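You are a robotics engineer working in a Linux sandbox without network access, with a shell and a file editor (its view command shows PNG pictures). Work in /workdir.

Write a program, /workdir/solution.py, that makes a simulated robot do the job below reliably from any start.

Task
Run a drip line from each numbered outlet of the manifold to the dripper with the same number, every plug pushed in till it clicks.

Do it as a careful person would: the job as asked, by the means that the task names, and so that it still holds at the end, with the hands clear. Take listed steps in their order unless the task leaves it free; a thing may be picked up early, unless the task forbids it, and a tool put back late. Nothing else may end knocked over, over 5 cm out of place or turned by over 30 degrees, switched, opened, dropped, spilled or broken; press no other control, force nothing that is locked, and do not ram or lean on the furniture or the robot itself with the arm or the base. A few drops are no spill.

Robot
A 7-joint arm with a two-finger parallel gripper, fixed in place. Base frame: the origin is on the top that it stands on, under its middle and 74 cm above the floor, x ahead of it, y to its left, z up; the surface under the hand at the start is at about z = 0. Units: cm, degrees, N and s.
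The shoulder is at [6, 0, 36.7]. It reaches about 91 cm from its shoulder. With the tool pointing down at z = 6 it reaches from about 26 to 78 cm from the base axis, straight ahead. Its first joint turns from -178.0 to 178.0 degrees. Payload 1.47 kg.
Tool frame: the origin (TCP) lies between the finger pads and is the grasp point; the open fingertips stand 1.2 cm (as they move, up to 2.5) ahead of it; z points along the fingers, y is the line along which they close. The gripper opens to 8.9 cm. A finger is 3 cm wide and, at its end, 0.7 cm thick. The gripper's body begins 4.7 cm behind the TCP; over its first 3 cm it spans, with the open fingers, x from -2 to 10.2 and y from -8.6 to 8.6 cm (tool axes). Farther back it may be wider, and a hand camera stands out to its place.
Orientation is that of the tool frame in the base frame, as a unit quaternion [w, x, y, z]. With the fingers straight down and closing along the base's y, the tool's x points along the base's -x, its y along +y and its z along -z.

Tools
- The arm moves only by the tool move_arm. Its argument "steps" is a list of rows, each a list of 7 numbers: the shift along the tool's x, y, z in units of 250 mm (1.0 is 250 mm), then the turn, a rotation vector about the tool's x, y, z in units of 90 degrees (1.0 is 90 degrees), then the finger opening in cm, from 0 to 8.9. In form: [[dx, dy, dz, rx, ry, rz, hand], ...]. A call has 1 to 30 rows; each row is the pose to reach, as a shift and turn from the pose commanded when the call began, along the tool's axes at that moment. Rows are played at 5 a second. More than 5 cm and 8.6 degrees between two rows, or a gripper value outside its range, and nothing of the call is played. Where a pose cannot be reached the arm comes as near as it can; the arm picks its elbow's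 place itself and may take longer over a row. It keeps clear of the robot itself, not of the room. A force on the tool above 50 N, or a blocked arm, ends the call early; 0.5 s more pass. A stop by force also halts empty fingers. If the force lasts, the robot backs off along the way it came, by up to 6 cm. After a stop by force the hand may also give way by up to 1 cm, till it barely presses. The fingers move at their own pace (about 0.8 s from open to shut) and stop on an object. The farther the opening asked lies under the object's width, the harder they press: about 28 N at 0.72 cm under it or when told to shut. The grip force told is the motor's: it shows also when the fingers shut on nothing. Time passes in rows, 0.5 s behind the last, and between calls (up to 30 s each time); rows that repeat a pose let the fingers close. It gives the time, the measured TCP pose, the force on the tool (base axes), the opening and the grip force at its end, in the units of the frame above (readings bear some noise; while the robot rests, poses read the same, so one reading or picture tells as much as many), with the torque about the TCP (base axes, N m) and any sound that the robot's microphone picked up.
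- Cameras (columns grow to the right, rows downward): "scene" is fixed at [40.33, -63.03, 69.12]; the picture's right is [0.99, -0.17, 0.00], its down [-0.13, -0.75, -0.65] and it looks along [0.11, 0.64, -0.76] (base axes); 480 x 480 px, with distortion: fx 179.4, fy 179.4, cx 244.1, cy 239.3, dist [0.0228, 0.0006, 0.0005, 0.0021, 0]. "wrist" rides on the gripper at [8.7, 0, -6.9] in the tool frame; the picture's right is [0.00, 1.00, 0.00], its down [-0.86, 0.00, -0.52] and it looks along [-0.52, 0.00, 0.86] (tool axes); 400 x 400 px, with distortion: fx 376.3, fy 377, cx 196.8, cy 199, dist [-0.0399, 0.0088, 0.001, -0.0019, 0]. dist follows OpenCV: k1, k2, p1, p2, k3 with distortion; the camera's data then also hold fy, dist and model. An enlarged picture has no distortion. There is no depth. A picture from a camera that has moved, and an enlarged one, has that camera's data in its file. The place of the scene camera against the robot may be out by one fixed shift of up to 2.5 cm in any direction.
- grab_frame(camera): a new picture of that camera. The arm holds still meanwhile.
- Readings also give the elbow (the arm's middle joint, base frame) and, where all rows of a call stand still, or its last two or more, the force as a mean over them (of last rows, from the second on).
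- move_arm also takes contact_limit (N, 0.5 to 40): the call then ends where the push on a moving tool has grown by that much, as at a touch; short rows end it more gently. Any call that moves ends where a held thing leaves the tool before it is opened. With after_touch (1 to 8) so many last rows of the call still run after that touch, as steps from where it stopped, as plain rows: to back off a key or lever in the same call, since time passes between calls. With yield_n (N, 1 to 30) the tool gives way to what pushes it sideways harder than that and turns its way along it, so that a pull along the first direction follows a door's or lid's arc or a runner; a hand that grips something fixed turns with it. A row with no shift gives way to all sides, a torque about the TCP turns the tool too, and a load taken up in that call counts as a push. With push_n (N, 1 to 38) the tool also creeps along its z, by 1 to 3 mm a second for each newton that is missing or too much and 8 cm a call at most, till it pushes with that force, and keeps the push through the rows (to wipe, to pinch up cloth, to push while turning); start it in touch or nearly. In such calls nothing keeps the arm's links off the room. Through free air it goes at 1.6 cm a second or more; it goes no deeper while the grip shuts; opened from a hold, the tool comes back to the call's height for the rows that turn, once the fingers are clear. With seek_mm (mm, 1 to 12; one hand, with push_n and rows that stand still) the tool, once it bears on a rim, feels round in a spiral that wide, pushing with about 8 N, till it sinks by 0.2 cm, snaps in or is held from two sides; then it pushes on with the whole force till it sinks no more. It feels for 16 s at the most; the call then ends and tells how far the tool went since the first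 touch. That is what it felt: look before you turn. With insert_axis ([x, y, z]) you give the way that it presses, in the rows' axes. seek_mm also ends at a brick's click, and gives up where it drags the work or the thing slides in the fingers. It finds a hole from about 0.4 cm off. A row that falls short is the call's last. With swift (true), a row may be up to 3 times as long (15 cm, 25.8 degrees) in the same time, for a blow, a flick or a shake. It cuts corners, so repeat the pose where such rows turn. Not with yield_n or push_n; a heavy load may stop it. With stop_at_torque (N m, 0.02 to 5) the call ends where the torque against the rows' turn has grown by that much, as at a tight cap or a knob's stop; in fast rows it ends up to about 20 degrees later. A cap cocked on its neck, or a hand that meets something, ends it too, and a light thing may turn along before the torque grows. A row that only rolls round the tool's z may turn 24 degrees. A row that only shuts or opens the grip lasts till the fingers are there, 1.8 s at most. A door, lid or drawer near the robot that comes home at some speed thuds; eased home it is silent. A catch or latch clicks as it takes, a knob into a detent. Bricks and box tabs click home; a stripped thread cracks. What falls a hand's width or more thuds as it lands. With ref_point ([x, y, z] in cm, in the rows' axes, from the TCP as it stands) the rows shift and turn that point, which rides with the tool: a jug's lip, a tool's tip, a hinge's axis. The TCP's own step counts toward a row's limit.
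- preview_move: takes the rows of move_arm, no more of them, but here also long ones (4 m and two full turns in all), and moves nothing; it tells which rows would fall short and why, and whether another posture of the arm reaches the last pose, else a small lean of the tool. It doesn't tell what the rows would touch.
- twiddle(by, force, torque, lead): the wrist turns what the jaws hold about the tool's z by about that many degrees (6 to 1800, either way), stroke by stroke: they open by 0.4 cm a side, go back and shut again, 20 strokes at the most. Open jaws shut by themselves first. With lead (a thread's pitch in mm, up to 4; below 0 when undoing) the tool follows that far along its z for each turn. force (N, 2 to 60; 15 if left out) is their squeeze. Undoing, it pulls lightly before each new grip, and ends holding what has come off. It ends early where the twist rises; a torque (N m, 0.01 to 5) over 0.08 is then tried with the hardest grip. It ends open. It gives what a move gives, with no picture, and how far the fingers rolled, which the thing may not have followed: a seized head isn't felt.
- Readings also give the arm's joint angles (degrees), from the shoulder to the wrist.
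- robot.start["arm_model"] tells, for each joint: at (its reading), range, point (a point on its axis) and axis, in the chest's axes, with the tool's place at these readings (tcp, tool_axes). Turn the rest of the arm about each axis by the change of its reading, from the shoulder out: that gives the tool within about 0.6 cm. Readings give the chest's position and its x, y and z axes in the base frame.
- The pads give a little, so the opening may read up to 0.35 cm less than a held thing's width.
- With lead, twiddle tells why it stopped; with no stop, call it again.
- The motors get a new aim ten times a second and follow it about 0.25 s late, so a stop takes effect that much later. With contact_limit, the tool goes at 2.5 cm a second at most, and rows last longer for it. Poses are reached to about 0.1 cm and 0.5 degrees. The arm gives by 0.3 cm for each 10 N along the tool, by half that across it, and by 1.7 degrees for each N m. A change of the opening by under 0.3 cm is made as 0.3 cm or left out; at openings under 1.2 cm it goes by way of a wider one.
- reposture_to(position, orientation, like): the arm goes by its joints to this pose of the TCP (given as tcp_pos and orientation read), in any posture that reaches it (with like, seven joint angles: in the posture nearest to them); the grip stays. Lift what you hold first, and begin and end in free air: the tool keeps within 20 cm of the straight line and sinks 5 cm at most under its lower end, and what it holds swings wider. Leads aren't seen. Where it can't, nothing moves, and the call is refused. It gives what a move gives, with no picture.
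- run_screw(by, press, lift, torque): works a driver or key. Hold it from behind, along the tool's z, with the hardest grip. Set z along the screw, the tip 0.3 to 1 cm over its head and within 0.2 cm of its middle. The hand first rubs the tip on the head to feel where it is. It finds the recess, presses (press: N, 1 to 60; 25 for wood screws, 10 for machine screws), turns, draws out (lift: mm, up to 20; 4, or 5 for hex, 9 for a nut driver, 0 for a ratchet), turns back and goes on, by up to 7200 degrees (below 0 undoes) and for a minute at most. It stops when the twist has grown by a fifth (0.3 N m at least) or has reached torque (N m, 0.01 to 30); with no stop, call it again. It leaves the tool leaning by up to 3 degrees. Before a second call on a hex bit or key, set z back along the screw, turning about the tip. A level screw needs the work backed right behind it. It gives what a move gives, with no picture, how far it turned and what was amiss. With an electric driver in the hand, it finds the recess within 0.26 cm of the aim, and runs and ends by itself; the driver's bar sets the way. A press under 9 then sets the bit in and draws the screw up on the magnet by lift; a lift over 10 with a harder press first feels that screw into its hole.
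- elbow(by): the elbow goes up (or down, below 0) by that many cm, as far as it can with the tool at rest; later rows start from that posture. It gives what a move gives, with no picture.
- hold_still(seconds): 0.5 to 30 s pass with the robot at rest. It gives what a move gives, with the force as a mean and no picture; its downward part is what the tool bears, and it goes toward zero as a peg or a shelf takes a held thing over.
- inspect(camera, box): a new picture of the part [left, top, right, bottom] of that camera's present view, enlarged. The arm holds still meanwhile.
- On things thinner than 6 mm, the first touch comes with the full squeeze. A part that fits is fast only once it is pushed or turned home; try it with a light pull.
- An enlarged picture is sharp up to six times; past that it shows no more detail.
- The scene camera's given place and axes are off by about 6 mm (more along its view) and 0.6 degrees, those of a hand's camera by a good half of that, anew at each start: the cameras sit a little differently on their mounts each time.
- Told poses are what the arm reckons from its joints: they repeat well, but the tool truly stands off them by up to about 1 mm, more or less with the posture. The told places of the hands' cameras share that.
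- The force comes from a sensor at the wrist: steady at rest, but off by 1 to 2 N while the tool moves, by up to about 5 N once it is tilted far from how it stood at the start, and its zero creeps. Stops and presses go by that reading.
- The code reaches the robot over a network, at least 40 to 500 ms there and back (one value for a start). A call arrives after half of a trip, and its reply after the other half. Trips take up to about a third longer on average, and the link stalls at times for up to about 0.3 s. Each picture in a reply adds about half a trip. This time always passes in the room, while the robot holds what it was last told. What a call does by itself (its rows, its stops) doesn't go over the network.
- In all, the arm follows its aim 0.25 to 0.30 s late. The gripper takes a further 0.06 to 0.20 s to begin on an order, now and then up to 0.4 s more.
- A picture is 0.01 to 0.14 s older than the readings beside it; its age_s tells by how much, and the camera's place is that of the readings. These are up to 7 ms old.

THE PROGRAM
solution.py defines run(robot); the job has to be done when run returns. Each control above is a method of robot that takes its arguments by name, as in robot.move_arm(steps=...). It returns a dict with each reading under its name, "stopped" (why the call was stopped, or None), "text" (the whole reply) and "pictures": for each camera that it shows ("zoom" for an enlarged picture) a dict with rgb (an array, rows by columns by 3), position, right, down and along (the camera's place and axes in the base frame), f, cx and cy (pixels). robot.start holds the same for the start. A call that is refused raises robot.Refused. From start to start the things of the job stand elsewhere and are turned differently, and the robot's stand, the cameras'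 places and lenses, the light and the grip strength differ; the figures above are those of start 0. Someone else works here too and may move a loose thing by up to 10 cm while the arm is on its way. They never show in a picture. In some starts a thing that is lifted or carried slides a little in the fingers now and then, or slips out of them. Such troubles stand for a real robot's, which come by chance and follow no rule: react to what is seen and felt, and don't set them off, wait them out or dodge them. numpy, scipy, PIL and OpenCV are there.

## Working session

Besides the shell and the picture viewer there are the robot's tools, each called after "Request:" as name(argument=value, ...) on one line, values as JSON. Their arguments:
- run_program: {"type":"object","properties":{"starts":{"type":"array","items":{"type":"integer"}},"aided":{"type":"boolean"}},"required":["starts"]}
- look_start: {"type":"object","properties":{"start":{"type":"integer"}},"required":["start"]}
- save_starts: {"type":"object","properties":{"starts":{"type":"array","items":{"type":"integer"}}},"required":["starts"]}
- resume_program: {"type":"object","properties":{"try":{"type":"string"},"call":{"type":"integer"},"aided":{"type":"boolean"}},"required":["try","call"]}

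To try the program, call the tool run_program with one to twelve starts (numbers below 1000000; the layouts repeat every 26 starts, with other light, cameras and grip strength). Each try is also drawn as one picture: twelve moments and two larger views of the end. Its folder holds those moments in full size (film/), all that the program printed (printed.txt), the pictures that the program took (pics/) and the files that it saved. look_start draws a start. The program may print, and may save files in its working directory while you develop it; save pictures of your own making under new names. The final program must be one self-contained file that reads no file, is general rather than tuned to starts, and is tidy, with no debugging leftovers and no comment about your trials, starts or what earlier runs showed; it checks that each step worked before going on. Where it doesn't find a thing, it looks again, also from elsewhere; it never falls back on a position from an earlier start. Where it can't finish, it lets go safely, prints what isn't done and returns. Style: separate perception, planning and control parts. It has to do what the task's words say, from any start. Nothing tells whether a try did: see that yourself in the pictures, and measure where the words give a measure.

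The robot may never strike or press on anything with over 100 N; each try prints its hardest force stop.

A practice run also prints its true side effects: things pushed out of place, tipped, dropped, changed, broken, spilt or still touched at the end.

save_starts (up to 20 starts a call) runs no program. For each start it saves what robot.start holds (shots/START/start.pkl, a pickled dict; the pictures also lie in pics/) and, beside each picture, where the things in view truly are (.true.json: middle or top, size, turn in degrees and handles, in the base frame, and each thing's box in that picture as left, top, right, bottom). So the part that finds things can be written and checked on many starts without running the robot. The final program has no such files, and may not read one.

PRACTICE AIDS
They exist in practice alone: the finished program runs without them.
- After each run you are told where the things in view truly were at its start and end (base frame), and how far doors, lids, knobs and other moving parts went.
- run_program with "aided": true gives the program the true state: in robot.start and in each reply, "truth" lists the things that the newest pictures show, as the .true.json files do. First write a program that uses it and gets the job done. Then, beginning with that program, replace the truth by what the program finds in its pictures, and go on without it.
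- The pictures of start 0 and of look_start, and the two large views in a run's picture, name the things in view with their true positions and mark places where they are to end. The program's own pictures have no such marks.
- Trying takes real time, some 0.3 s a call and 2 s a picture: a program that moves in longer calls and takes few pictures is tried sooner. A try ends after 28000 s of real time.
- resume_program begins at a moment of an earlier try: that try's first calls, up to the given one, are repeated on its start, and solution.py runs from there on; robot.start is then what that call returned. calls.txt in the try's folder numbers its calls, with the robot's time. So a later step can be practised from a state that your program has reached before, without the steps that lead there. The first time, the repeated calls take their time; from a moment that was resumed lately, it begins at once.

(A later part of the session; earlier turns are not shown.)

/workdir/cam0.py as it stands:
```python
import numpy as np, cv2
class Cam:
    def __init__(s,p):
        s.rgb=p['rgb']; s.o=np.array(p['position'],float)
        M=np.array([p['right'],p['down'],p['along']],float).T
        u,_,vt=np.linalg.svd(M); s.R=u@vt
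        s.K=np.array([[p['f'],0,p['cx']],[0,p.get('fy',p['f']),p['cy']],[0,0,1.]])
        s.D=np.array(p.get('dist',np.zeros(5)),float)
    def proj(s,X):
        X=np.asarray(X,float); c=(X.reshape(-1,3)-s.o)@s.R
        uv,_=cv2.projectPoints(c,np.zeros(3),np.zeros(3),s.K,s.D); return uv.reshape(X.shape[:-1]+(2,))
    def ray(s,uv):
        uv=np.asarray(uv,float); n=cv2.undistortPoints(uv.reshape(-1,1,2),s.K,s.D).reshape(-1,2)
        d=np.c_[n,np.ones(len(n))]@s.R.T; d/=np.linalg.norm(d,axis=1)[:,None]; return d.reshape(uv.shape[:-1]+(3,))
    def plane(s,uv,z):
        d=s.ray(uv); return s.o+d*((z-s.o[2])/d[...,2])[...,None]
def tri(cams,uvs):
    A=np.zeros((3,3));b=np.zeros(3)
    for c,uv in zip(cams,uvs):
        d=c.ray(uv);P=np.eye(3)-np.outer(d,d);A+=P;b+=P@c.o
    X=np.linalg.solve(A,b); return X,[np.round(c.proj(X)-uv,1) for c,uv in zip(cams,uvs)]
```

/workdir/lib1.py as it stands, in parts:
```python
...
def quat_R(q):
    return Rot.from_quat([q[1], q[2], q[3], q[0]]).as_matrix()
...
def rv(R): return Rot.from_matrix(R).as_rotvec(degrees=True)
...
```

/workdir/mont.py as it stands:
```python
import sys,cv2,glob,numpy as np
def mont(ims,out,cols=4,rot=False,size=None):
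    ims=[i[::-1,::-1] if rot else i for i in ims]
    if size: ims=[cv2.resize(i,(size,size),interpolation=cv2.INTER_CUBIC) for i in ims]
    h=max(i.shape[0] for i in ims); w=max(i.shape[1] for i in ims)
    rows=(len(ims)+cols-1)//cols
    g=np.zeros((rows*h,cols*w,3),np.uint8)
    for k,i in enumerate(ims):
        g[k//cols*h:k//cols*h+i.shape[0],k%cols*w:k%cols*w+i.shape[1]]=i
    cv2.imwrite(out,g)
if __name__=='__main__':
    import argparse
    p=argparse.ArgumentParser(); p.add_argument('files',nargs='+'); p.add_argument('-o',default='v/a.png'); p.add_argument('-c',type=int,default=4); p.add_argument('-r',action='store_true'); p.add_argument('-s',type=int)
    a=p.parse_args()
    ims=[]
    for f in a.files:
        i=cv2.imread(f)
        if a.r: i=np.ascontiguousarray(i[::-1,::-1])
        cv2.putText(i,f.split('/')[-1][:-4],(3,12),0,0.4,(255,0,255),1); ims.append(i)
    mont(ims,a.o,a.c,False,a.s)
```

```bash
cd /workdir && for s in 0 3 5; do echo == $s; cut -c1-150 runs/014_start$s/out.txt; done
```

```text
== 0
down [ 41.29 -14.19   2.68] [-0.3  -0.2   0.02] [0.  0.  0.1] [ 0.01 -0.01  0.  ] 2.55 0.1  
shut [ 41.28 -14.19   2.67] [-0.3  -0.2   0.02] [-0.01 -0.01  0.21] [ 0.   -0.02  0.  ] 1.2 28.0  
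pre [ 35.34 -24.22   6.48] [ 0.23 -0.11 -0.23] [ 0.12 -0.01 -0.15] [ 0.02  0.04 -0.01] 1.2 28.0  
[[42.8, -43.4, 0.8], [39.3, -38.8, 0.8], [37.6, -30.6, 0.7], [42.2, -21.1, 0.7], [34.5, -24.3, 4.5], [38.2, -12.6, 0.7], [36.7, -1.1, 0.7], [34.1, 3.3
  push [ 34.78 -24.23   6.45] [ 0.23 -0.11 -0.23] [ 0.17 -0.06 -0.21] [0.04 0.01 0.  ] 1.2 27.4  
  push [ 34.48 -24.14   6.45] [-0.23  0.34 -0.34] [ 0.81  0.74 -0.76] [ 0.08 -0.03 -0.05] 1.2 28.3  
  push [ 34.35 -24.13   6.46] [-0.11 -0.23  0.23] [ 2.22  2.19 -2.41] [ 0.06 -0.06 -0.08] 1.2 27.4  
  push [ 34.25 -24.13   6.48] [ 0.   -0.11  0.23] [ 4.68  1.97 -2.72] [ 0.07 -0.12 -0.07] 1.2 27.8  
  push [ 34.15 -24.14   6.47] [-0.23 -0.23 -0.11] [ 6.4   0.07 -3.14] [ 0.01 -0.12 -0.01] 1.2 27.6  
  push [ 34.03 -24.13   6.48] [ 0.11 -0.34  0.23] [ 8.97  0.43 -3.37] [-0.04 -0.23  0.  ] 1.2 28.0  
  push [ 33.96 -24.13   6.49] [ 0.   -0.46  0.  ] [11.98  1.17 -4.74] [ 0.01 -0.35 -0.03] 1.2 27.0  
  push [ 33.81 -24.14   6.47] [0.   0.11 0.11] [13.17  1.52 -3.57] [ 0.02 -0.29 -0.05] 1.2 28.4  
  push [ 33.56 -24.14   6.46] [-0.11  0.11  0.11] [13.39  1.43 -3.16] [ 0.05 -0.33 -0.03] 1.2 27.9 snap 
[[42.8, -43.4, 0.8], [39.3, -38.8, 0.8], [37.6, -30.6, 0.7], [42.2, -21.1, 0.7], [32.8, -24.2, 4.5], [37.4, -12.3, 0.7], [36.7, -1.1, 0.7], [34.1, 3.3
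relax [ 33.58 -24.15   6.42] [ 0.    0.8  -0.23] [ 3.9 -0.5  1. ] [ 0.03 -0.02  0.  ] 1.2 27.4  
[[42.8, -43.4, 0.8], [39.3, -38.8, 0.8], [37.6, -30.6, 0.7], [42.2, -21.1, 0.7], [32.8, -24.2, 4.5], [37.4, -12.3, 0.7], [36.7, -1.1, 0.7], [34.1, 3.3
down [ 38.41 -12.91   2.75] [ 0.12 -0.39  0.01] [0.1 0.  0.4] [0.   0.01 0.  ] 2.6 0.2  
shut [ 38.4  -12.91   2.76] [ 0.12 -0.39  0.01] [0.11 0.   0.11] [ 0.03  0.01 -0.01] 1.29 28.2  
pre [35.68 -5.73  6.54] [ 0.23 -0.46 -0.11] [ 0.1  -0.1  -0.12] [-0.01  0.03 -0.02] 1.29 28.1  
[[42.8, -43.4, 0.8], [39.3, -38.8, 0.8], [37.6, -30.6, 0.7], [42.2, -21.1, 0.7], [32.8, -24.2, 4.5], [34.5, -5.8, 4.5], [36.7, -1.1, 0.7], [34.1, 3.3,
  push [35.1  -5.75  6.51] [ 0.23 -0.46 -0.11] [ 0.14 -0.12 -0.01] [ 0.    0.03 -0.02] 1.29 28.0  
  push [34.91 -5.74  6.53] [-0.11  0.    0.23] [ 1.97  2.56 -0.26] [ 0.06 -0.01 -0.11] 1.29 27.8  
  push [34.84 -5.7   6.53] [-0.23 -0.34  0.34] [ 3.49 -0.1  -1.59] [ 0.03 -0.09 -0.03] 1.29 28.1  
  push [34.74 -5.74  6.58] [-0.23 -0.57 -0.23] [ 6.02  0.7  -3.01] [ 0.01 -0.21 -0.05] 1.29 28.4  
  push [34.57 -5.75  6.53] [-0.11  0.   -0.23] [ 7.63 -1.06 -3.47] [-0.01 -0.24  0.01] 1.29 28.6  
  push [34.54 -5.75  6.55] [ 0.46 -0.23  0.34] [ 9.87  2.38 -3.22] [ 0.08 -0.3  -0.1 ] 1.29 27.8  
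  push [34.47 -5.76  6.59] [ 0.   -0.57 -0.23] [12.75  1.14 -2.18] [ 0.03 -0.31 -0.06] 1.29 27.5  
  push [34.43 -5.72  6.61] [-0.34 -0.46  0.34] [15.7   1.76 -5.13] [ 0.05 -0.45 -0.09] 1.24 28.0  
  push [34.38 -5.76  6.6 ] [ 0.   -0.34 -0.11] [18.28  1.07 -4.74] [ 0.04 -0.52 -0.09] 1.24 28.3  
  push [34.33 -5.76  6.63] [ 0.   -0.57  0.  ] [21.    1.26 -5.83] [ 0.04 -0.61 -0.07] 1.24 28.3  
  push [33.93 -5.75  6.58] [0.11 0.23 0.11] [19.13  0.01 -3.4 ] [-0.01 -0.41 -0.01] 1.24 27.8 snap 
[[42.8, -43.4, 0.8], [39.3, -38.8, 0.8], [37.6, -30.6, 0.7], [42.2, -21.1, 0.7], [32.8, -24.1, 4.5], [32.7, -5.8, 4.5], [36.7, -1.1, 0.7], [34.1, 3.3,
relax [33.99 -5.75  6.51] [0.11 1.49 0.11] [ 7.5 -2.4  3.5] [-0.08 -0.05  0.08] 1.24 27.5  
[[42.8, -43.4, 0.8], [39.3, -38.8, 0.8], [37.6, -30.6, 0.7], [42.2, -21.1, 0.7], [32.8, -24.1, 4.5], [32.7, -5.8, 4.5], [36.7, -1.1, 0.7], [34.1, 3.3,
== 3
down [42.31 -0.61  2.67] [-0.13  0.34 -0.41] [ 0.  -0.4  0. ] [0.06 0.   0.  ] 2.65 0.0  
shut [42.33 -0.63  2.66] [-0.58  0.09 -0.53] [-0.39 -0.36  0.02] [ 0.04 -0.09  0.01] 1.2 28.1  
pre [ 35.36 -29.15   6.52] [-0.11  0.    0.11] [-0.22 -0.14 -0.38] [ 0.02 -0.05  0.  ] 1.2 27.8  
[[41.9, -55.5, 0.7], [40.9, -50.6, 0.7], [37.1, -43.0, 0.7], [37.2, -38.0, 0.7], [36.5, -23.1, 0.7], [38.9, -18.7, 0.7], [34.7, -10.2, 0.7], [37.0, -5
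  push [ 34.77 -29.22   6.49] [-0.11  0.    0.11] [-0.22  0.21 -0.54] [-0.04 -0.03  0.  ] 1.2 28.0  
  push [ 34.51 -29.15   6.47] [0. 0. 0.] [-0.26  0.66 -0.82] [-0.01 -0.07 -0.02] 1.2 28.4  
  push [ 34.39 -29.14   6.48] [-0.11 -0.11  0.  ] [ 2.12  1.19 -0.89] [-0.03 -0.08 -0.03] 1.2 28.0  
  push [ 34.25 -29.16   6.5 ] [ 0.23 -0.34  0.23] [ 4.33  0.81 -1.92] [-0.02 -0.14 -0.02] 1.2 27.8  
  push [ 34.1  -29.17   6.48] [-0.11 -0.46 -0.23] [ 6.03  0.27 -2.69] [-0.05 -0.24  0.01] 1.2 27.5  
  push [ 34.05 -29.15   6.46] [-0.34  0.    0.23] [ 8.5   0.39 -2.2 ] [ 0.04 -0.27 -0.01] 1.2 27.8  
  push [ 33.94 -29.15   6.48] [ 0.   -0.11  0.11] [11.58 -0.04 -3.36] [ 0.05 -0.36  0.01] 1.2 27.3  
  push [ 33.88 -29.14   6.47] [ 0.   -0.34  0.23] [13.79 -0.43 -4.46] [ 0.04 -0.42  0.02] 1.2 28.0  
  push [ 33.6  -29.12   6.47] [-0.11 -0.23  0.23] [13.73  0.29 -2.64] [-0.01 -0.36  0.  ] 1.2 27.9 snap 
[[41.9, -55.5, 0.7], [40.9, -50.6, 0.7], [37.1, -43.0, 0.7], [37.2, -38.0, 0.7], [36.5, -23.1, 0.7], [38.9, -18.7, 0.7], [34.7, -10.2, 0.7], [37.0, -5
relax [ 33.62 -29.15   6.43] [ 0.23  0.46 -0.23] [6.2 0.9 1.1] [-0.01 -0.08 -0.01] 1.2 28.2  
[[41.9, -55.5, 0.7], [40.9, -50.6, 0.7], [37.1, -43.0, 0.7], [37.2, -38.0, 0.7], [36.5, -23.1, 0.7], [38.9, -18.7, 0.7], [34.7, -10.2, 0.7], [37.0, -5
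down [47.1  -9.98  3.04] [-0.32 -0.05 -0.17] [-1.2  0.1  1. ] [-0.01 -0.03  0.01] 2.6 0.8  stopped in row 7: the force on the tool changed by as much 
shut [47.09 -9.98  3.04] [-0.32 -0.05 -0.07] [-0.97  0.05  1.59] [ 0.   -0.04  0.02] 1.27 28.0  
pre [ 35.61 -10.79   6.48] [-0.23 -0.23  0.34] [-0.14  0.06 -0.54] [-0.03 -0.02  0.  ] 1.27 27.7  
[[41.9, -55.5, 0.7], [40.9, -50.6, 0.7], [37.1, -43.0, 0.7], [37.2, -38.0, 0.7], [36.5, -23.1, 0.7], [38.9, -18.7, 0.7], [34.7, -10.1, 0.7], [37.4, -5
  push [ 35.02 -10.77   6.47] [-0.23 -0.23  0.34] [-0.22 -0.08 -0.15] [-0.02 -0.01 -0.01] 1.27 27.6  
  push [ 34.99 -10.81   6.56] [ 0.11 -0.34 -0.23] [ 3.32 -0.17 -1.46] [ 0.   -0.15  0.  ] 1.27 28.1  
  push [ 34.97 -10.79   6.58] [-0.11 -0.69  0.34] [ 7.2   1.78 -1.24] [ 0.06 -0.24 -0.07] 1.25 27.7  
  push [ 34.98 -10.83   6.69] [-0.11 -0.23 -0.11] [10.82  0.63 -2.99] [ 0.06 -0.4  -0.04] 1.25 27.7  
  push [ 34.96 -10.83   6.74] [-0.11 -0.57 -0.11] [14.68  1.42 -3.12] [ 0.1  -0.49 -0.08] 1.25 27.9  
  push [ 34.92 -10.83   6.78] [-0.23 -0.8   0.  ] [18.23  1.42 -2.79] [ 0.08 -0.63 -0.06] 1.25 28.6  
  push [ 34.9  -10.83   6.83] [ 0.11 -0.57  0.23] [21.31  2.22 -1.69] [ 0.09 -0.66 -0.1 ] 1.25 27.8  
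  push [ 34.87 -10.86   6.94] [ 0.   -0.23 -0.23] [23.92  2.51 -1.17] [ 0.13 -0.71 -0.11] 1.2 27.8  
  push [ 34.83 -10.84   7.02] [-0.23 -0.23  0.  ] [26.3   2.15  0.5 ] [ 0.08 -0.76 -0.08] 1.2 27.8  
  push [ 34.74 -10.85   7.11] [ 0.   -0.34  0.34] [28.66  2.55  1.64] [ 0.06 -0.84 -0.09] 1.2 28.0  
  push [ 34.61 -10.86   7.24] [-0.11 -0.23  0.11] [31.09  2.58  2.66] [ 0.12 -0.87 -0.12] 1.25 27.5  
  push [ 34.48 -10.86   7.38] [-0.23 -0.46  0.11] [32.15  3.21  4.89] [ 0.12 -0.88 -0.13] 1.25 28.4  
  push [ 34.08 -10.86   7.46] [ 0.11  0.34 -0.23] [28.24  1.93  7.3 ] [ 0.09 -0.74 -0.06] 1.2 28.0  
  push [ 33.71 -10.77   7.54] [ 0.    1.15 -0.11] [25.72  0.39 10.08] [ 0.07 -0.34 -0.09] 1.2 27.9  
  push [ 33.59 -10.74   7.54] [-0.23 -0.69  0.  ] [32.35 -0.42 -4.29] [ 0.21 -0.72 -0.17] 1.2 27.7  
  push [ 33.55 -10.75   7.56] [ 0.23 -0.46  0.23] [36.58  2.04 -6.06] [ 0.16 -0.88 -0.17] 1.25 27.9  
[[41.9, -55.5, 0.7], [40.9, -50.6, 0.7], [37.1, -43.0, 0.7], [37.2, -38.0, 0.7], [36.5, -23.1, 0.7], [38.9, -18.7, 0.7], [34.7, -10.1, 0.7], [37.4, -5
relax [ 33.71 -10.79   7.45] [0.11 2.18 0.11] [ 9.4 -2.6 13.5] [-0.1   0.02  0.04] 1.2 27.9  
[[41.9, -55.5, 0.7], [40.9, -50.6, 0.7], [37.1, -43.0, 0.7], [37.2, -38.0, 0.7], [36.5, -23.1, 0.7], [38.9, -18.7, 0.7], [34.7, -10.2, 0.7], [37.4, -5
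== 5
down [40.57 23.81  2.74] [ 0.   0.  -0.1] [-0.3  0.   0.3] [ 0.   -0.04  0.01] 2.56 0.0  
shut [40.57 23.81  2.72] [ 0.   0.  -0.1] [-0.29 -0.01  0.28] [-0.01 -0.06  0.  ] 1.2 28.3  
pre [35.34 25.73  6.5 ] [ 0.11  0.   -0.23] [-0.23  0.15 -0.28] [-0.05 -0.03 -0.01] 1.2 27.8  
[[33.1, 2.6, 0.7], [36.1, 6.6, 0.7], [34.5, 25.7, 4.5], [35.0, 28.9, 0.7], [38.1, 34.0, 0.7], [35.9, 38.7, 0.7], [42.7, 44.9, 0.8], [42.9, 48.1, 0.7],
  push [34.78 25.77  6.48] [ 0.11  0.   -0.23] [-0.09 -0.12 -0.23] [-0.01 -0.03 -0.01] 1.2 28.1  
  push [34.57 25.71  6.45] [0.11 0.11 0.34] [-0.11  0.14 -0.16] [-0.03  0.    0.  ] 1.2 28.0  
  push [34.42 25.8   6.52] [ 0.23 -0.23  0.23] [ 2.26  1.57 -0.19] [ 0.05 -0.04 -0.05] 1.2 28.1  
  push [34.3  25.79  6.55] [ 0.   -0.23 -0.34] [ 4.93  0.53 -1.95] [ 0.01 -0.14 -0.02] 1.2 27.5  
  push [34.12 25.79  6.54] [-0.23 -0.34 -0.11] [ 6.49 -0.53 -0.33] [ 0.   -0.14  0.01] 1.2 28.0  
  push [34.08 25.79  6.54] [ 0.   -0.34  0.11] [ 9.36 -0.68 -1.66] [-0.01 -0.2   0.02] 1.2 27.2  
  push [34.02 25.78  6.51] [ 0.34  0.   -0.34] [12.11  0.38 -4.18] [ 0.01 -0.34 -0.02] 1.2 28.3  
  push [33.93 25.79  6.54] [ 0.   -0.46 -0.34] [14.83  0.31 -4.72] [ 0.02 -0.46 -0.02] 1.2 27.7  
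  push [33.49 25.8   6.53] [0.   0.23 0.11] [12.93  0.13 -2.51] [ 0.03 -0.32 -0.02] 1.2 27.9 snap 
[[33.1, 2.6, 0.7], [36.1, 6.6, 0.7], [32.7, 25.8, 4.5], [33.8, 29.8, 0.7], [38.1, 34.0, 0.7], [35.9, 38.7, 0.7], [42.7, 44.9, 0.8], [42.9, 48.1, 0.7],
relax [33.52 25.82  6.5 ] [-0.23  0.92  0.46] [3.8 0.5 2.3] [ 0.03 -0.1  -0.02] 1.2 27.7  
[[33.1, 2.6, 0.7], [36.1, 6.6, 0.7], [32.7, 25.8, 4.5], [33.8, 29.8, 0.7], [38.1, 34.0, 0.7], [35.9, 38.7, 0.7], [42.7, 44.9, 0.8], [42.9, 48.1, 0.7],
down [34.87 29.94  2.66] [-0.24  0.22 -0.33] [-0.1  0.   0.4] [-0.01 -0.01  0.  ] 2.64 0.0  
shut [34.85 29.92  2.69] [-0.24  0.22 -0.33] [-0.15  0.09  0.38] [-0.03  0.    0.01] 1.32 27.6  
pre [35.66 44.24  6.52] [-0.11  0.11  0.11] [-0.17 -0.1  -0.28] [-0.01  0.   -0.01] 1.28 28.2  
[[33.1, 2.6, 0.7], [36.1, 6.6, 0.7], [32.7, 25.8, 4.5], [34.6, 44.2, 4.5], [38.1, 34.0, 0.7], [35.9, 38.7, 0.7], [42.7, 44.9, 0.8], [42.9, 48.1, 0.7],
  push [35.13 44.16  6.52] [-0.11  0.11  0.11] [-0.33 -0.11 -0.14] [ 0.   -0.03 -0.01] 1.28 27.7  
  push [34.85 44.18  6.56] [ 0.23 -0.23  0.11] [-0.28  0.02 -0.07] [-0.02 -0.04 -0.01] 1.28 27.6  
  push [34.67 44.19  6.51] [-0.11  0.    0.  ] [ 1.99  0.02 -1.33] [-0.01 -0.11 -0.01] 1.28 27.8  
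  push [34.58 44.17  6.52] [ 0.11 -0.11 -0.34] [ 3.4  -0.58 -0.55] [-0.03 -0.1   0.03] 1.28 28.1  
  push [34.48 44.18  6.53] [-0.11 -0.34 -0.23] [ 5.74  0.92 -2.19] [ 0.   -0.25 -0.05] 1.28 27.9  
  push [34.32 44.19  6.5 ] [ 0.   -0.23 -0.11] [ 7.43  0.62 -2.63] [-0.06 -0.2  -0.03] 1.28 27.8  
  push [34.28 44.18  6.5 ] [ 0.34 -0.23 -0.11] [ 9.2   0.9  -1.94] [-0.06 -0.23 -0.04] 1.28 27.5  
  push [34.25 44.16  6.5 ] [ 0.11 -0.11 -0.23] [11.9   0.68 -2.51] [-0.06 -0.3  -0.03] 1.28 27.8  
  push [34.19 44.18  6.53] [ 0.23 -0.34 -0.34] [14.22  1.66 -3.69] [-0.03 -0.4  -0.04] 1.28 28.0  
  push [34.11 44.16  6.52] [-0.23 -0.34 -0.23] [16.87  2.39 -4.75] [-0.02 -0.49 -0.09] 1.28 27.8  
  push [33.73 44.21  6.48] [-0.23  0.46  0.34] [14.5  -0.39 -1.64] [-0.09 -0.3  -0.04] 1.28 27.8 snap 
[[33.1, 2.6, 0.7], [36.1, 6.6, 0.7], [32.7, 25.8, 4.5], [32.7, 44.2, 4.5], [38.1, 34.0, 0.7], [35.9, 38.7, 0.7], [42.7, 44.9, 0.8], [42.9, 48.1, 0.7],
relax [33.76 44.23  6.45] [-0.34  1.15  0.69] [ 6.1 -2.1  1.9] [-0.1  -0.23 -0.05] 1.28 28.4  
[[33.1, 2.6, 0.7], [36.1, 6.6, 0.7], [32.7, 25.8, 4.5], [32.7, 44.2, 4.5], [38.1, 34.0, 0.7], [35.9, 38.7, 0.7], [42.7, 44.9, 0.8], [42.9, 48.1, 0.7],
```

```bash
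cd /workdir && for s in 2 4 7; do echo == $s; grep -B1 snap runs/014_start$s/out.txt | cut -c1-150; grep -E '^(down|pre)' runs/014_start$s/out.txt; done; cat > t_v.py <<'E'
import pickle,sys,cv2,numpy as np
from mont import mont
ims=[]
for s in (0,3):
  L=pickle.load(open(f'runs/014_start{s}/log.pkl','rb'))
  for l in L:
    i=np.ascontiguousarray(l['pic']['rgb'][::-1,::-1,::-1])
    i=cv2.resize(i,(300,300)); cv2.putText(i,l['tag'],(3,14),0,0.5,(255,0,255),1)
    ims.append(i)
mont(ims,'v/a.png',cols=5)
E
python3 t_v.py
```

```text
== 2
  push [33.82 15.78  6.51] [ 0.   -0.34 -0.11] [ 8.91  0.69 -3.48] [ 0.05 -0.25 -0.03] 1.21 27.8  
  push [33.53 15.78  6.46] [-0.11  0.23 -0.11] [ 9.02 -0.61  0.05] [ 0.04 -0.17  0.01] 1.21 28.0 snap 
--
  push [34.17 34.16  6.49] [ 0.11 -0.34 -0.34] [18.59 -0.61 -2.76] [ 0.08 -0.46 -0.03] 1.24 27.7  
  push [33.86 34.17  6.42] [ 0.    0.46 -0.23] [19.18  0.6  -4.22] [ 0.05 -0.42 -0.05] 1.24 27.8 snap 
down [42.99 33.48  2.69] [ 0.09 -0.13 -0.11] [-0.2 -0.1 -0.6] [ 0.01 -0.02  0.  ] 2.64 0.0  
pre [35.37 15.88  6.44] [-0.11 -0.23  0.  ] [-0.07  0.21 -0.27] [-0.03 -0.01 -0.01] 1.21 28.2  
down [43.48 31.13  2.65] [-0.25  0.27  0.  ] [ 0.1 -0.2 -0.6] [0.03 0.02 0.  ] 2.57 0.1  
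pre [35.61 34.19  6.44] [ 0.    0.   -0.23] [-0.22 -0.29 -0.21] [ 0.   -0.02 -0.02] 1.24 27.8  
== 4
  push [33.85 15.83  6.5 ] [ 0.34 -0.34 -0.34] [17.02 -1.72 -6.26] [-0.04 -0.47  0.05] 1.2 27.6  
  push [33.59 15.85  6.48] [ 0.34 -0.11  0.34] [16.   -0.56 -3.31] [ 0.02 -0.4   0.01] 1.2 28.4 snap 
--
  push [34.11 34.21  6.54] [ 0.46 -0.34 -0.34] [18.96 -0.29 -3.46] [-0.02 -0.38 -0.01] 1.29 28.1  
  push [33.71 34.24  6.49] [0.   0.34 0.23] [16.65  1.06 -3.02] [-0.03 -0.26 -0.1 ] 1.29 28.3 snap 
down [44.53  6.96  2.68] [ 0.05  0.34 -0.33] [0.  0.3 0.2] [-0.04  0.    0.01] 2.55 0.0  
pre [35.4  15.81  6.54] [0.34 0.   0.11] [ 0.31  0.11 -0.04] [-0.03  0.05  0.  ] 1.2 27.6  
down [35.01 21.27  2.71] [-0.11  0.12  0.1 ] [-0.2  0.1 -0.1] [-0.01 -0.02  0.  ] 2.55 0.0  
pre [35.64 34.23  6.56] [ 0.23 -0.11 -0.34] [ 0.05 -0.01 -0.3 ] [ 0.    0.02 -0.02] 1.29 27.9  
== 7
  push [ 33.85 -34.24   6.59] [ 0.11 -0.34  0.34] [18.93 -0.33 -4.56] [ 0.02 -0.51  0.  ] 1.21 27.8  
  push [ 33.45 -34.24   6.56] [0.11 0.23 0.  ] [17.16  0.47 -1.98] [ 0.05 -0.46  0.01] 1.21 27.7 snap 
--
  push [ 34.05 -15.84   6.44] [0.11 0.11 0.34] [11.52  1.37 -1.83] [ 0.03 -0.28 -0.06] 1.28 27.9  
  push [ 33.84 -15.81   6.46] [-0.34  0.    0.  ] [11.56  0.01 -1.95] [ 0.   -0.28 -0.01] 1.28 28.1 snap 
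down [ 39.31 -25.99   2.76] [-0.14  0.09  0.07] [0.  0.  0.1] [0.   0.   0.01] 2.55 0.1  
pre [ 35.45 -34.23   6.48] [ 0.11 -0.23 -0.11] [-0.04 -0.07 -0.17] [0.01 0.01 0.  ] 1.21 27.7  
down [ 36.79 -24.48   2.73] [-0.2   0.16  0.04] [ 0.  -0.2  0.1] [0.03 0.   0.  ] 2.6 0.0  
pre [ 35.67 -15.78   6.49] [ 0.   -0.23 -0.34] [-0.05 -0.27 -0.18] [ 0.01  0.02 -0.02] 1.32 28.0  
```

View /workdir/v/a.png

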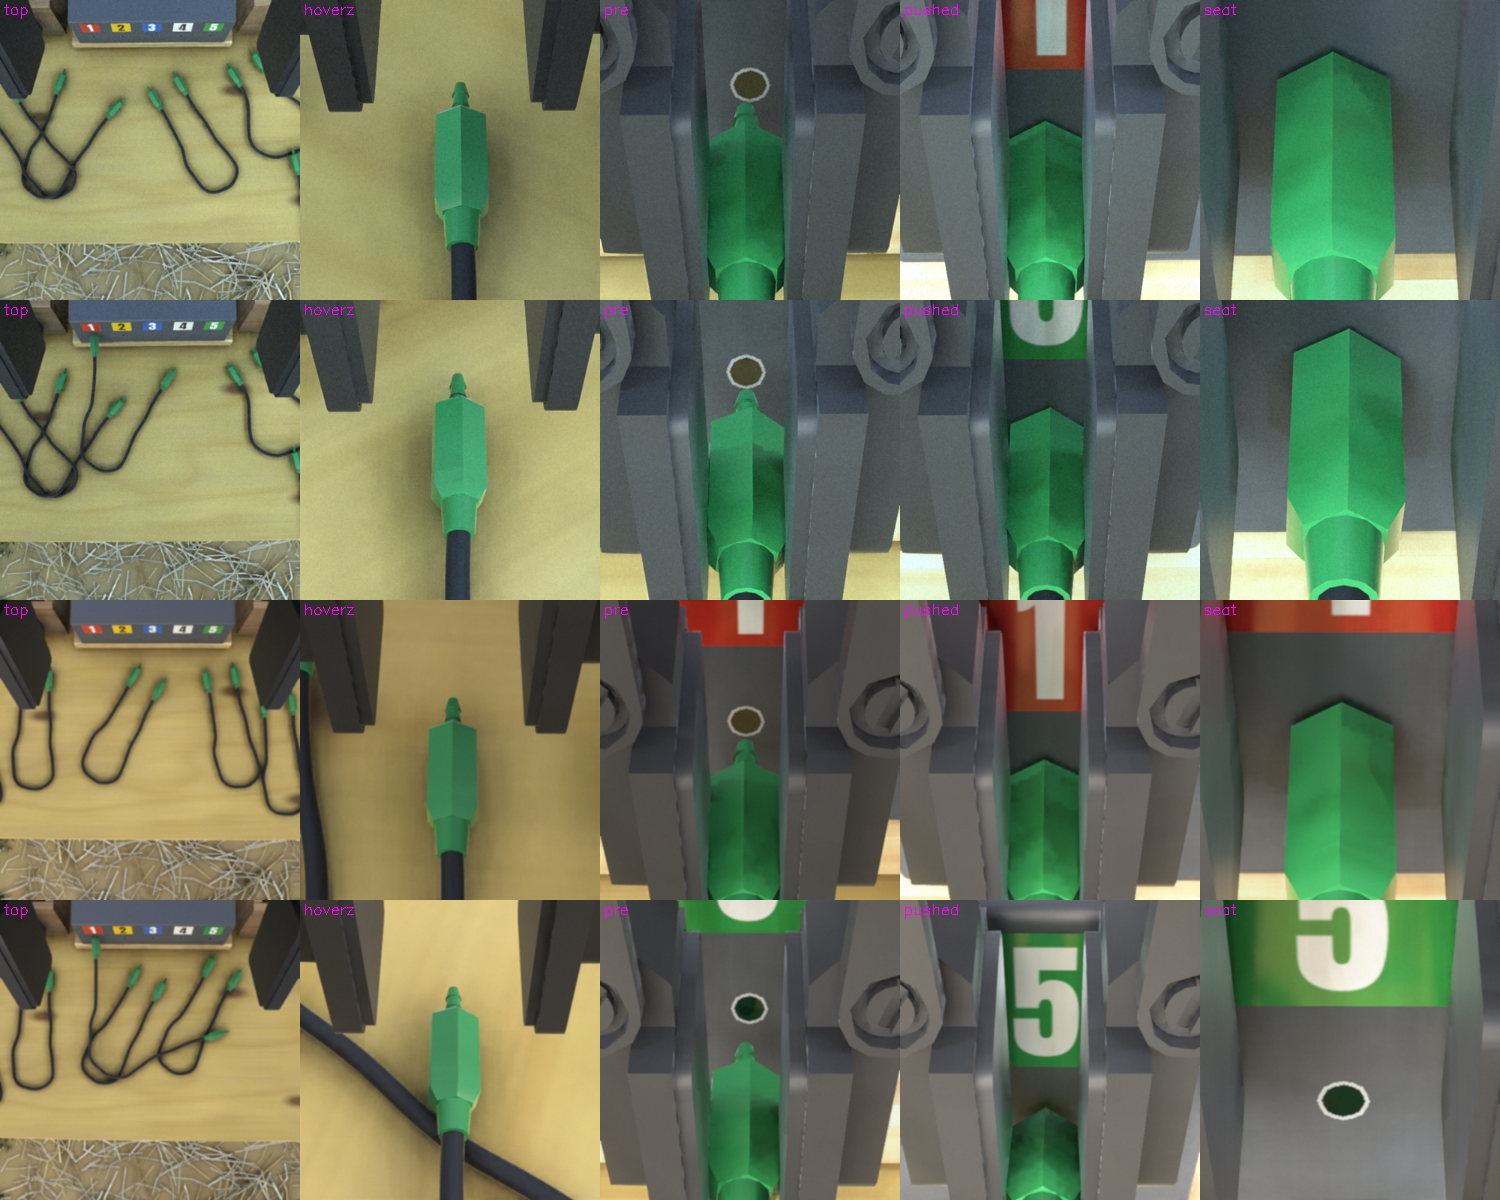

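```bash
cd /workdir && cat > t_v.py <<'E'
import pickle,sys,cv2,numpy as np
from mont import mont
ims=[]
for s in (0,1,5):
  L=pickle.load(open(f'runs/011_start{s}/log.pkl','rb'))
  for l in [L[1]]+[l for l in L if l['tag']=='finger']:
    i=np.ascontiguousarray(l['pic']['rgb'][::-1,::-1,::-1])
    cv2.putText(i,str(l['state']['finger_gap']),(3,394),0,0.5,(255,0,255),1); print(l['state']['tcp_pos'],l['state']['orientation'],l['pic']['f'],l['pic']['cx'],l['pic']['cy'],l['pic']['dist'])
    ims.append(i)
mont(ims,'v/a.png',cols=4)
E
python3 t_v.py
```

```text
[47.99, -14.87, 42.06] [-0.001, 0.97, -0.001, 0.241] 376.3 196.8 199.0 [-0.0399  0.0088  0.001  -0.0019  0.    ]
[50.05, -14.94, 15.04] [0.001, 0.985, 0.001, 0.173] 376.3 196.8 199.0 [-0.0399  0.0088  0.001  -0.0019  0.    ]
[50.04, -14.94, 15.04] [0.001, 0.985, 0.001, 0.173] 376.3 196.8 199.0 [-0.0399  0.0088  0.001  -0.0019  0.    ]
[50.04, -14.95, 15.03] [0.001, 0.985, 0.001, 0.173] 376.3 196.8 199.0 [-0.0399  0.0088  0.001  -0.0019  0.    ]
[48.07, -19.81, 41.88] [0.0, 0.971, -0.001, 0.24] 376.3 196.8 199.0 [-0.0399  0.0088  0.001  -0.0019  0.    ]
[50.04, -19.74, 14.87] [-0.002, 0.985, -0.001, 0.175] 376.3 196.8 199.0 [-0.0399  0.0088  0.001  -0.0019  0.    ]
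[50.04, -19.74, 14.87] [-0.002, 0.985, -0.001, 0.175] 376.3 196.8 199.0 [-0.0399  0.0088  0.001  -0.0019  0.    ]
[50.04, -19.74, 14.86] [-0.002, 0.985, -0.001, 0.175] 376.3 196.8 199.0 [-0.0399  0.0088  0.001  -0.0019  0.    ]
[47.93, 32.4, 42.09] [0.002, 0.97, 0.001, 0.243] 376.3 196.8 199.0 [-0.0399  0.0088  0.001  -0.0019  0.    ]
[50.0, 20.13, 15.17] [0.0, 0.985, 0.001, 0.173] 376.3 196.8 199.0 [-0.0399  0.0088  0.001  -0.0019  0.    ]
[50.0, 20.13, 15.17] [0.0, 0.985, 0.001, 0.173] 376.3 196.8 199.0 [-0.0399  0.0088  0.001  -0.0019  0.    ]
[50.0, 20.13, 15.17] [0.0, 0.985, 0.001, 0.173] 376.3 196.8 199.0 [-0.0399  0.0088  0.001  -0.0019  0.    ]
```

View /workdir/v/a.png

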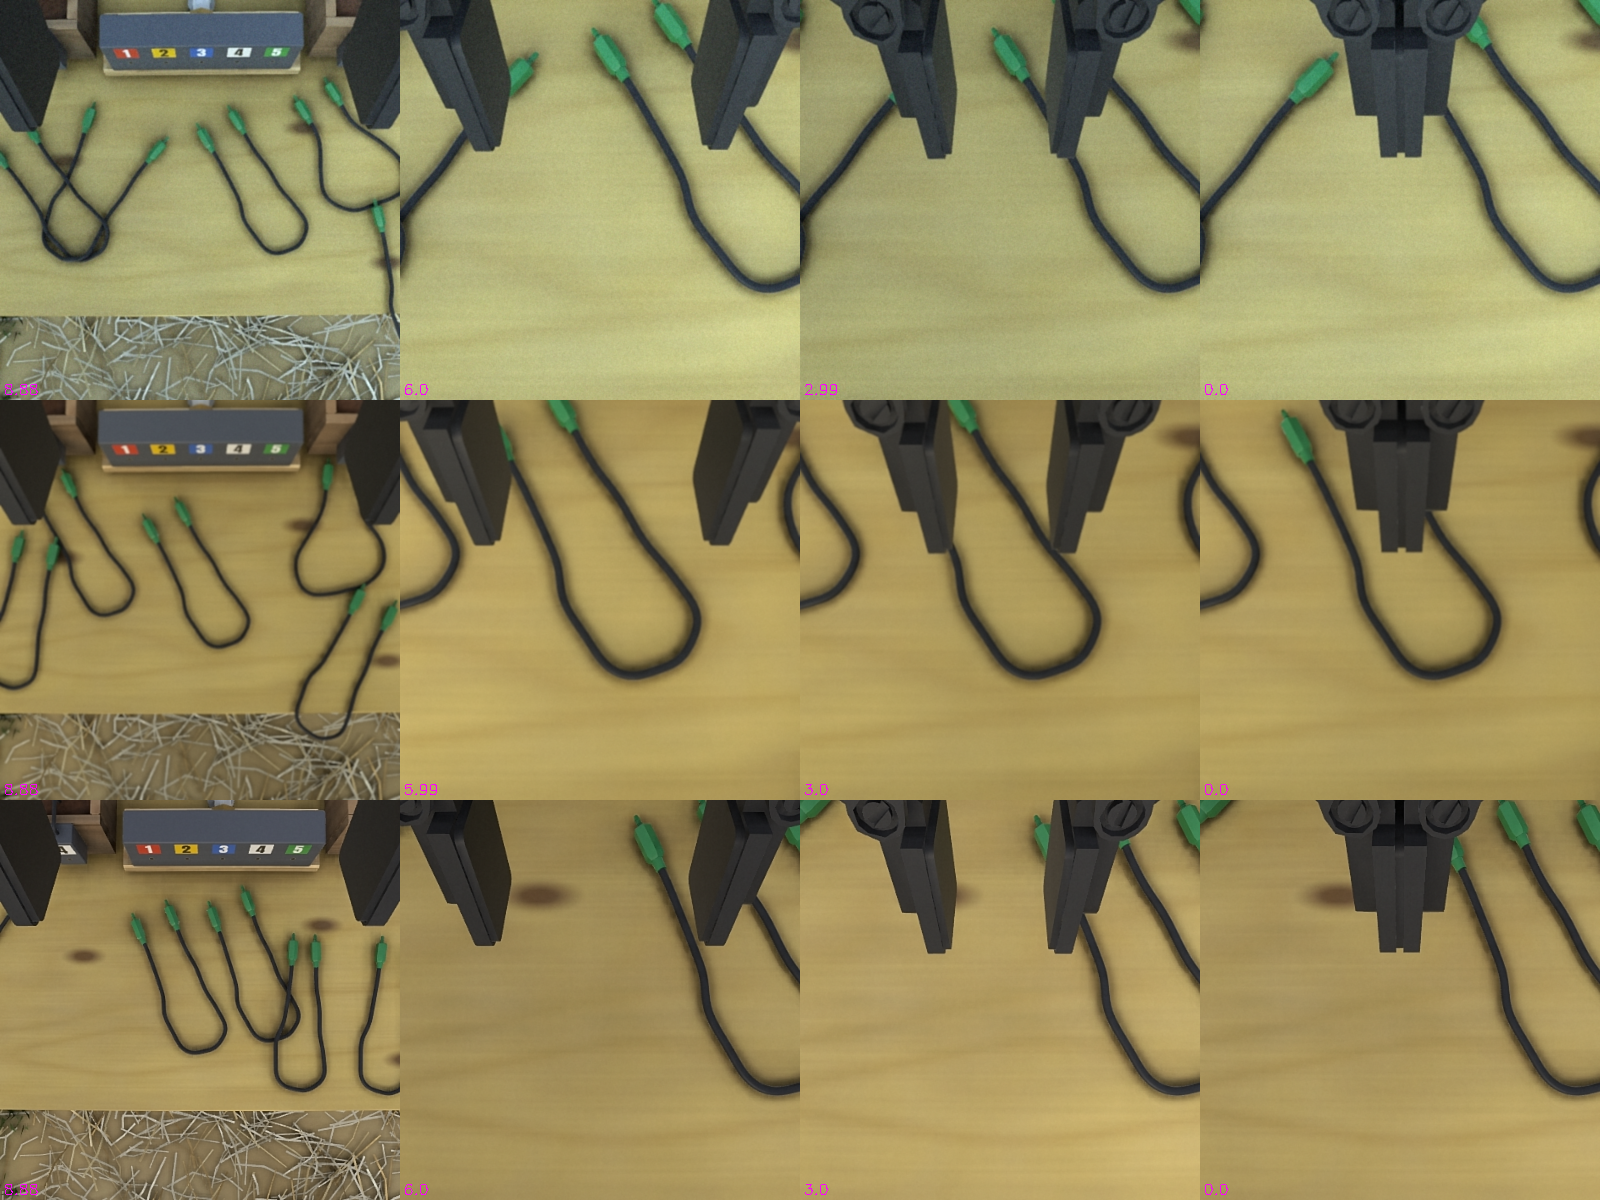

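```bash
cd /workdir && cat > t_fing.py <<'E'
import pickle,glob,cv2,numpy as np
from cam0 import *
from lib1 import *
def tips(rgb):
    g=rgb.astype(np.float32); y=(g[...,0]+g[...,1])/2
    y=cv2.resize(y,None,fx=4,fy=4,interpolation=cv2.INTER_CUBIC)
    m=(y<0.5*(np.median(y[:600])+np.percentile(y[1300:],10))).astype(np.uint8)
    m=cv2.morphologyEx(m,cv2.MORPH_OPEN,np.ones((3,56),np.uint8))
    n,lab=cv2.connectedComponents(m); out=[]
    for k in set(lab[-1])-{0}:
        r,c=np.nonzero(lab==k)
        if len(r)<30000: continue
        top=r.min(); out.append([(c[r==top+8].mean()+.5)/4-.5,top/4-.5])
    return np.array(sorted(out))
for f in sorted(glob.glob('runs/01[12]_start*/log.pkl'),key=lambda f:int(f.split('start')[1].split('/')[0])):
    L=pickle.load(open(f,'rb')); l=[l for l in L if l['tag']=='finger'][0]; c=Cam(l['pic']); R=quat_R(l['state']['orientation']); p=np.array(l['state']['tcp_pos'])
    Rc=R.T@c.R; R0=np.array([[0,1,0],[-.857,0,-.515],[-.515,0,.857]]).T
    print(f.split('/')[1][4:],R.T@(c.o-p),rv(Rc@R0.T),c.K[0,0],c.K[:2,2],l['state']['finger_gap'],tips(c.rgb).ravel())
E
python3 t_fing.py
```

```text
start0 [ 8.66  0.08 -7.  ] [-0.04 -0.2   0.05] 376.3 [196.8 199. ] 6.0 [  4.25 206.5  395.5  132.5 ]
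start1 [ 8.77 -0.04 -6.99] [ 0.06 -0.14  0.07] 376.3 [196.8 199. ] 5.99 [ 79.75 254.   175.62 288.5  315.62 254.  ]
start2 [ 8.74 -0.11 -6.97] [-0.05 -0.17  0.01] 376.3 [196.8 199. ] 6.0 [ 90.25 247.25 316.   247.5 ]
start3 [ 8.7   0.08 -7.01] [-0.03 -0.13 -0.01] 376.3 [196.8 199. ] 6.01 [ 91.12 236.   308.38 236.5 ]
start4 [ 8.68 -0.07 -7.01] [-0.02 -0.03  0.02] 376.3 [196.8 199. ] 6.0 [ 79.12 251.25 355.25 142.75]
start5 [ 8.75 -0.01 -6.97] [ 0.13 -0.11  0.  ] 376.3 [196.8 199. ] 6.0 [106.   244.   314.88 253.5 ]
start6 [ 8.7  -0.07 -6.99] [ 0.1  -0.16 -0.07] 376.3 [196.8 199. ] 5.98 [ 86.25 254.5  325.62 142.25]
start7 [ 8.75  0.02 -7.01] [-0.03 -0.14 -0.02] 376.3 [196.8 199. ] 6.01 [130.38  93.   310.75 250.25]
start8 [ 8.73  0.06 -7.01] [ 0.1  -0.11 -0.07] 376.3 [196.8 199. ] 5.99 [ 79.   105.5  302.25 239.75]
start9 [ 8.74  0.13 -7.02] [ 0.09 -0.11 -0.  ] 376.3 [196.8 199. ] 6.01 [ 86.12 259.25 395.75 149.25]
start10 [ 8.69  0.12 -7.  ] [ 0.   -0.15 -0.01] 376.3 [196.8 199. ] 5.99 [ 86.12 248.25 321.12 193.5 ]
start11 [ 8.63 -0.08 -7.01] [-0.04 -0.18  0.01] 376.3 [196.8 199. ] 6.0 [ 91.71 237.75 304.75 237.  ]
start12 [ 8.69 -0.1  -6.98] [-0.24 -0.26  0.05] 376.3 [196.8 199. ] 6.0 [ 87.75 261.5  313.25 260.75]
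start13 [ 8.74  0.05 -6.97] [-0.1  -0.21  0.08] 376.3 [196.8 199. ] 6.0 [129.62 140.   395.5   85.25]
start14 [ 8.65 -0.08 -7.05] [-0.06 -0.11 -0.  ] 376.3 [196.8 199. ] 6.0 [ 83.88 246.   101.38 137.5  395.   122.75]
start15 [ 8.52  0.09 -6.81] [ 0.04 -0.2   0.  ] 376.3 [196.8 199. ] 6.01 [ 89.5  251.5  302.62 250.75]
start16 [ 8.63 -0.03 -7.02] [ 0.11 -0.08 -0.03] 376.3 [196.8 199. ] 6.0 [123.62 134.25 333.25 229.75]
start17 [ 8.75 -0.06 -6.97] [ 0.07 -0.03  0.04] 376.3 [196.8 199. ] 6.0 [  3.88 132.75 312.75 240.  ]
start18 [ 8.77 -0.02 -7.  ] [ 0.01 -0.17  0.05] 376.3 [196.8 199. ] 6.0 [  3.25 132.5  222.88 306.75 300.   238.25]
start19 [ 8.66 -0.02 -7.  ] [ 0.1  -0.15  0.03] 376.3 [196.8 199. ] 6.01 [107.75  80.   315.88 208.25]
start20 [ 8.8   0.04 -6.99] [-0.11 -0.12  0.04] 376.3 [196.8 199. ] 6.0 [ 90.62 247.5  320.12 247.5 ]
start22 [ 8.64 -0.04 -7.03] [ 0.05 -0.14 -0.06] 376.3 [196.8 199. ] 6.01 [ 64.75 253.25 329.38 155.25]
start23 [ 8.77  0.02 -6.96] [-0.02 -0.11  0.03] 376.3 [196.8 199. ] 6.02 [ 74.75 103.   324.62 246.75]
start25 [ 8.76  0.01 -6.98] [-0.03 -0.19  0.  ] 376.3 [196.8 199. ] 5.99 [ 31.12 122.   349.38 109.25]
```

```bash
cd /workdir && cat > t_v.py <<'E'
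import pickle,sys,cv2,numpy as np,glob
from mont import mont
from cam0 import *
from lib1 import *
ims=[]
for s in (2,3,11):
  L=pickle.load(open(f'runs/011_start{s}/log.pkl','rb'))
  l=[l for l in L if l['tag']=='finger'][0]
  for u in (50,270):
    i=cv2.resize(l['pic']['rgb'][220:300,u:u+80,::-1],None,fx=5,fy=5,interpolation=cv2.INTER_NEAREST); ims.append(i)
  print(np.array([quat_R(l['state']['orientation']).T@(Cam(l['pic']).o-l['state']['tcp_pos']) for l in L]).T)
mont(ims,'v/a.png',cols=3)
E
python3 t_v.py
```

```text
[[ 8.73  8.72  8.74  8.68  8.75  8.76  8.66  8.67  8.74  8.74  8.74]
 [-0.09 -0.05 -0.08 -0.09 -0.01  0.04 -0.07 -0.08 -0.11 -0.11 -0.09]
 [-7.   -6.94 -7.03 -7.04 -6.98 -6.94 -7.03 -7.03 -6.97 -6.96 -6.97]]
[[ 8.77  8.68  8.67  8.63  8.7   8.61  8.67  8.65  8.7   8.71  8.71]
 [ 0.13  0.05  0.08  0.1   0.06  0.1   0.06  0.06  0.08  0.08  0.08]
 [-6.93 -6.98 -7.02 -7.03 -6.97 -6.97 -6.99 -6.99 -7.01 -7.   -7.  ]]
[[ 8.63  8.65  8.63  8.69  8.67  8.61  8.6   8.6   8.63  8.63  8.63]
 [-0.09 -0.06 -0.04  0.04  0.04  0.05 -0.05 -0.03 -0.08 -0.08 -0.08]
 [-7.07 -6.98 -7.   -6.86 -6.93 -6.98 -6.99 -7.   -7.01 -7.01 -7.01]]
```

View /workdir/v/a.png

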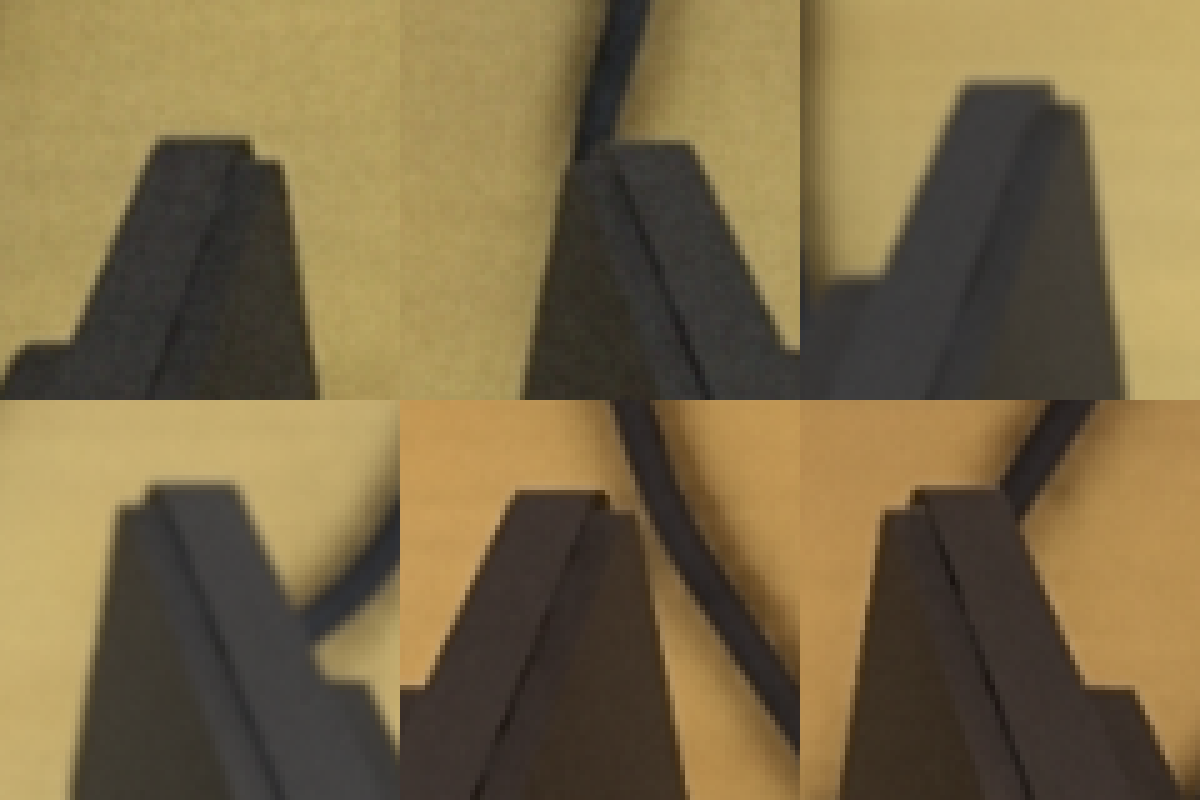

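```bash
mkdir -p /workdir/src && cd /workdir && cat > t_fing.py <<'E'
import pickle,glob,cv2,numpy as np
from cam0 import *
from lib1 import *
def corner(img,side,guess):
    # img: float brightness; side=-1 for the finger at low columns
    S=4; u0,v0=int(guess[0])-60,int(guess[1])-45
    win=cv2.resize(img[v0:v0+110,u0:u0+120],None,fx=S,fy=S,interpolation=cv2.INTER_CUBIC)
    v,u=np.mgrid[-5*S:28*S+1,-18*S:18*S+1]/S; w=-side*u
    depth=np.minimum(v,(w+0.42*v)/np.hypot(1,0.42))
    t=-np.clip(depth/0.5,-1,1)*np.exp(-(depth/2.0)**2)*(w<14)*(v<24)
    t=np.where(t>0,t/t[t>0].sum(),t/-t[t<0].sum()).astype(np.float32)
    r=cv2.matchTemplate(win,t,cv2.TM_CCORR); _,m,_,(a,b)=cv2.minMaxLoc(r)
    return np.array([u0+(a+18*S+.5)/S-.5,v0+(b+5*S+.5)/S-.5]),m
files=sorted(glob.glob('runs/01[12]_start*/log.pkl'),key=lambda f:int(f.split('start')[1].split('/')[0]))
R0=np.array([[0,1,0],[-.857,0,-.515],[-.515,0,.857]]).T
N=[]
for f in files:
    L=pickle.load(open(f,'rb')); l=[l for l in L if l['tag']=='finger'][0]; c=Cam(l['pic'])
    img=c.rgb[...,0].astype(np.float32)
    (a,ma),(b,mb)=corner(img,-1,(80,248)),corner(img,1,(318,248))
    n=cv2.undistortPoints(np.array([a,b]).reshape(-1,1,2),c.K,c.D).reshape(-1,2); N.append(n)
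    print(f.split('/')[1][4:],a,b,round(ma),round(mb))
N=np.array(N); pickle.dump(N,open('fing.pkl','wb'))
d=7.5/(N[:,1,0]-N[:,0,0]); mid=np.c_[N.mean(1),np.ones(len(N))]*d[:,None]
print(mid.mean(0),mid.std(0),R0@mid.mean(0)+[8.7,0,-6.99])
E
python3 t_fing.py
```

```text
start0 [ 71.38 249.62] [325.12 248.12] 88 54
start1 [ 69.62 254.12] [325.12 254.12] 85 81
start2 [ 80.88 247.12] [328.12 247.88] 93 82
start3 [ 82.38 235.88] [316.88 236.12] 84 82
start4 [ 53.12 284.38] [330.12 268.88] 48 54
start5 [ 74.88 253.62] [324.38 253.62] 98 92
start6 [ 76.12 254.38] [333.88 254.38] 81 70
start7 [ 39.12 284.38] [319.88 249.88] 40 85
start8 [ 62.62 239.88] [311.38 239.62] 92 96
start9 [ 76.38 259.12] [334.38 275.12] 92 59
start10 [ 72.38 265.12] [325.38 249.88] 70 69
start11 [ 71.88 237.62] [336.38 276.88] 110 77
start12 [ 78.62 261.38] [326.62 277.38] 77 49
start13 [ 37.62 275.88] [329.62 281.88] 48 84
start14 [ 49.12 284.38] [317.88 246.88] 65 92
start15 [ 80.62 251.38] [310.62 250.62] 93 85
start16 [ 62.62 259.88] [327.38 276.88] 50 71
start17 [ 42.38 259.12] [322.88 239.62] 47 74
start18 [ 37.62 278.62] [308.38 237.88] 66 95
start19 [ 69.62 250.12] [315.38 250.62] 70 53
start20 [ 81.38 247.38] [329.62 247.38] 69 96
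start22 [ 89.62 256.62] [338.88 257.12] 85 56
start23 [ 77.88 247.38] [334.88 246.62] 66 109
start25 [ 39.38 264.12] [325.62 267.62] 33 55
[-0.02  1.67 10.87] [0.29 0.25 0.65] [ 1.67 -0.02  1.46]
```

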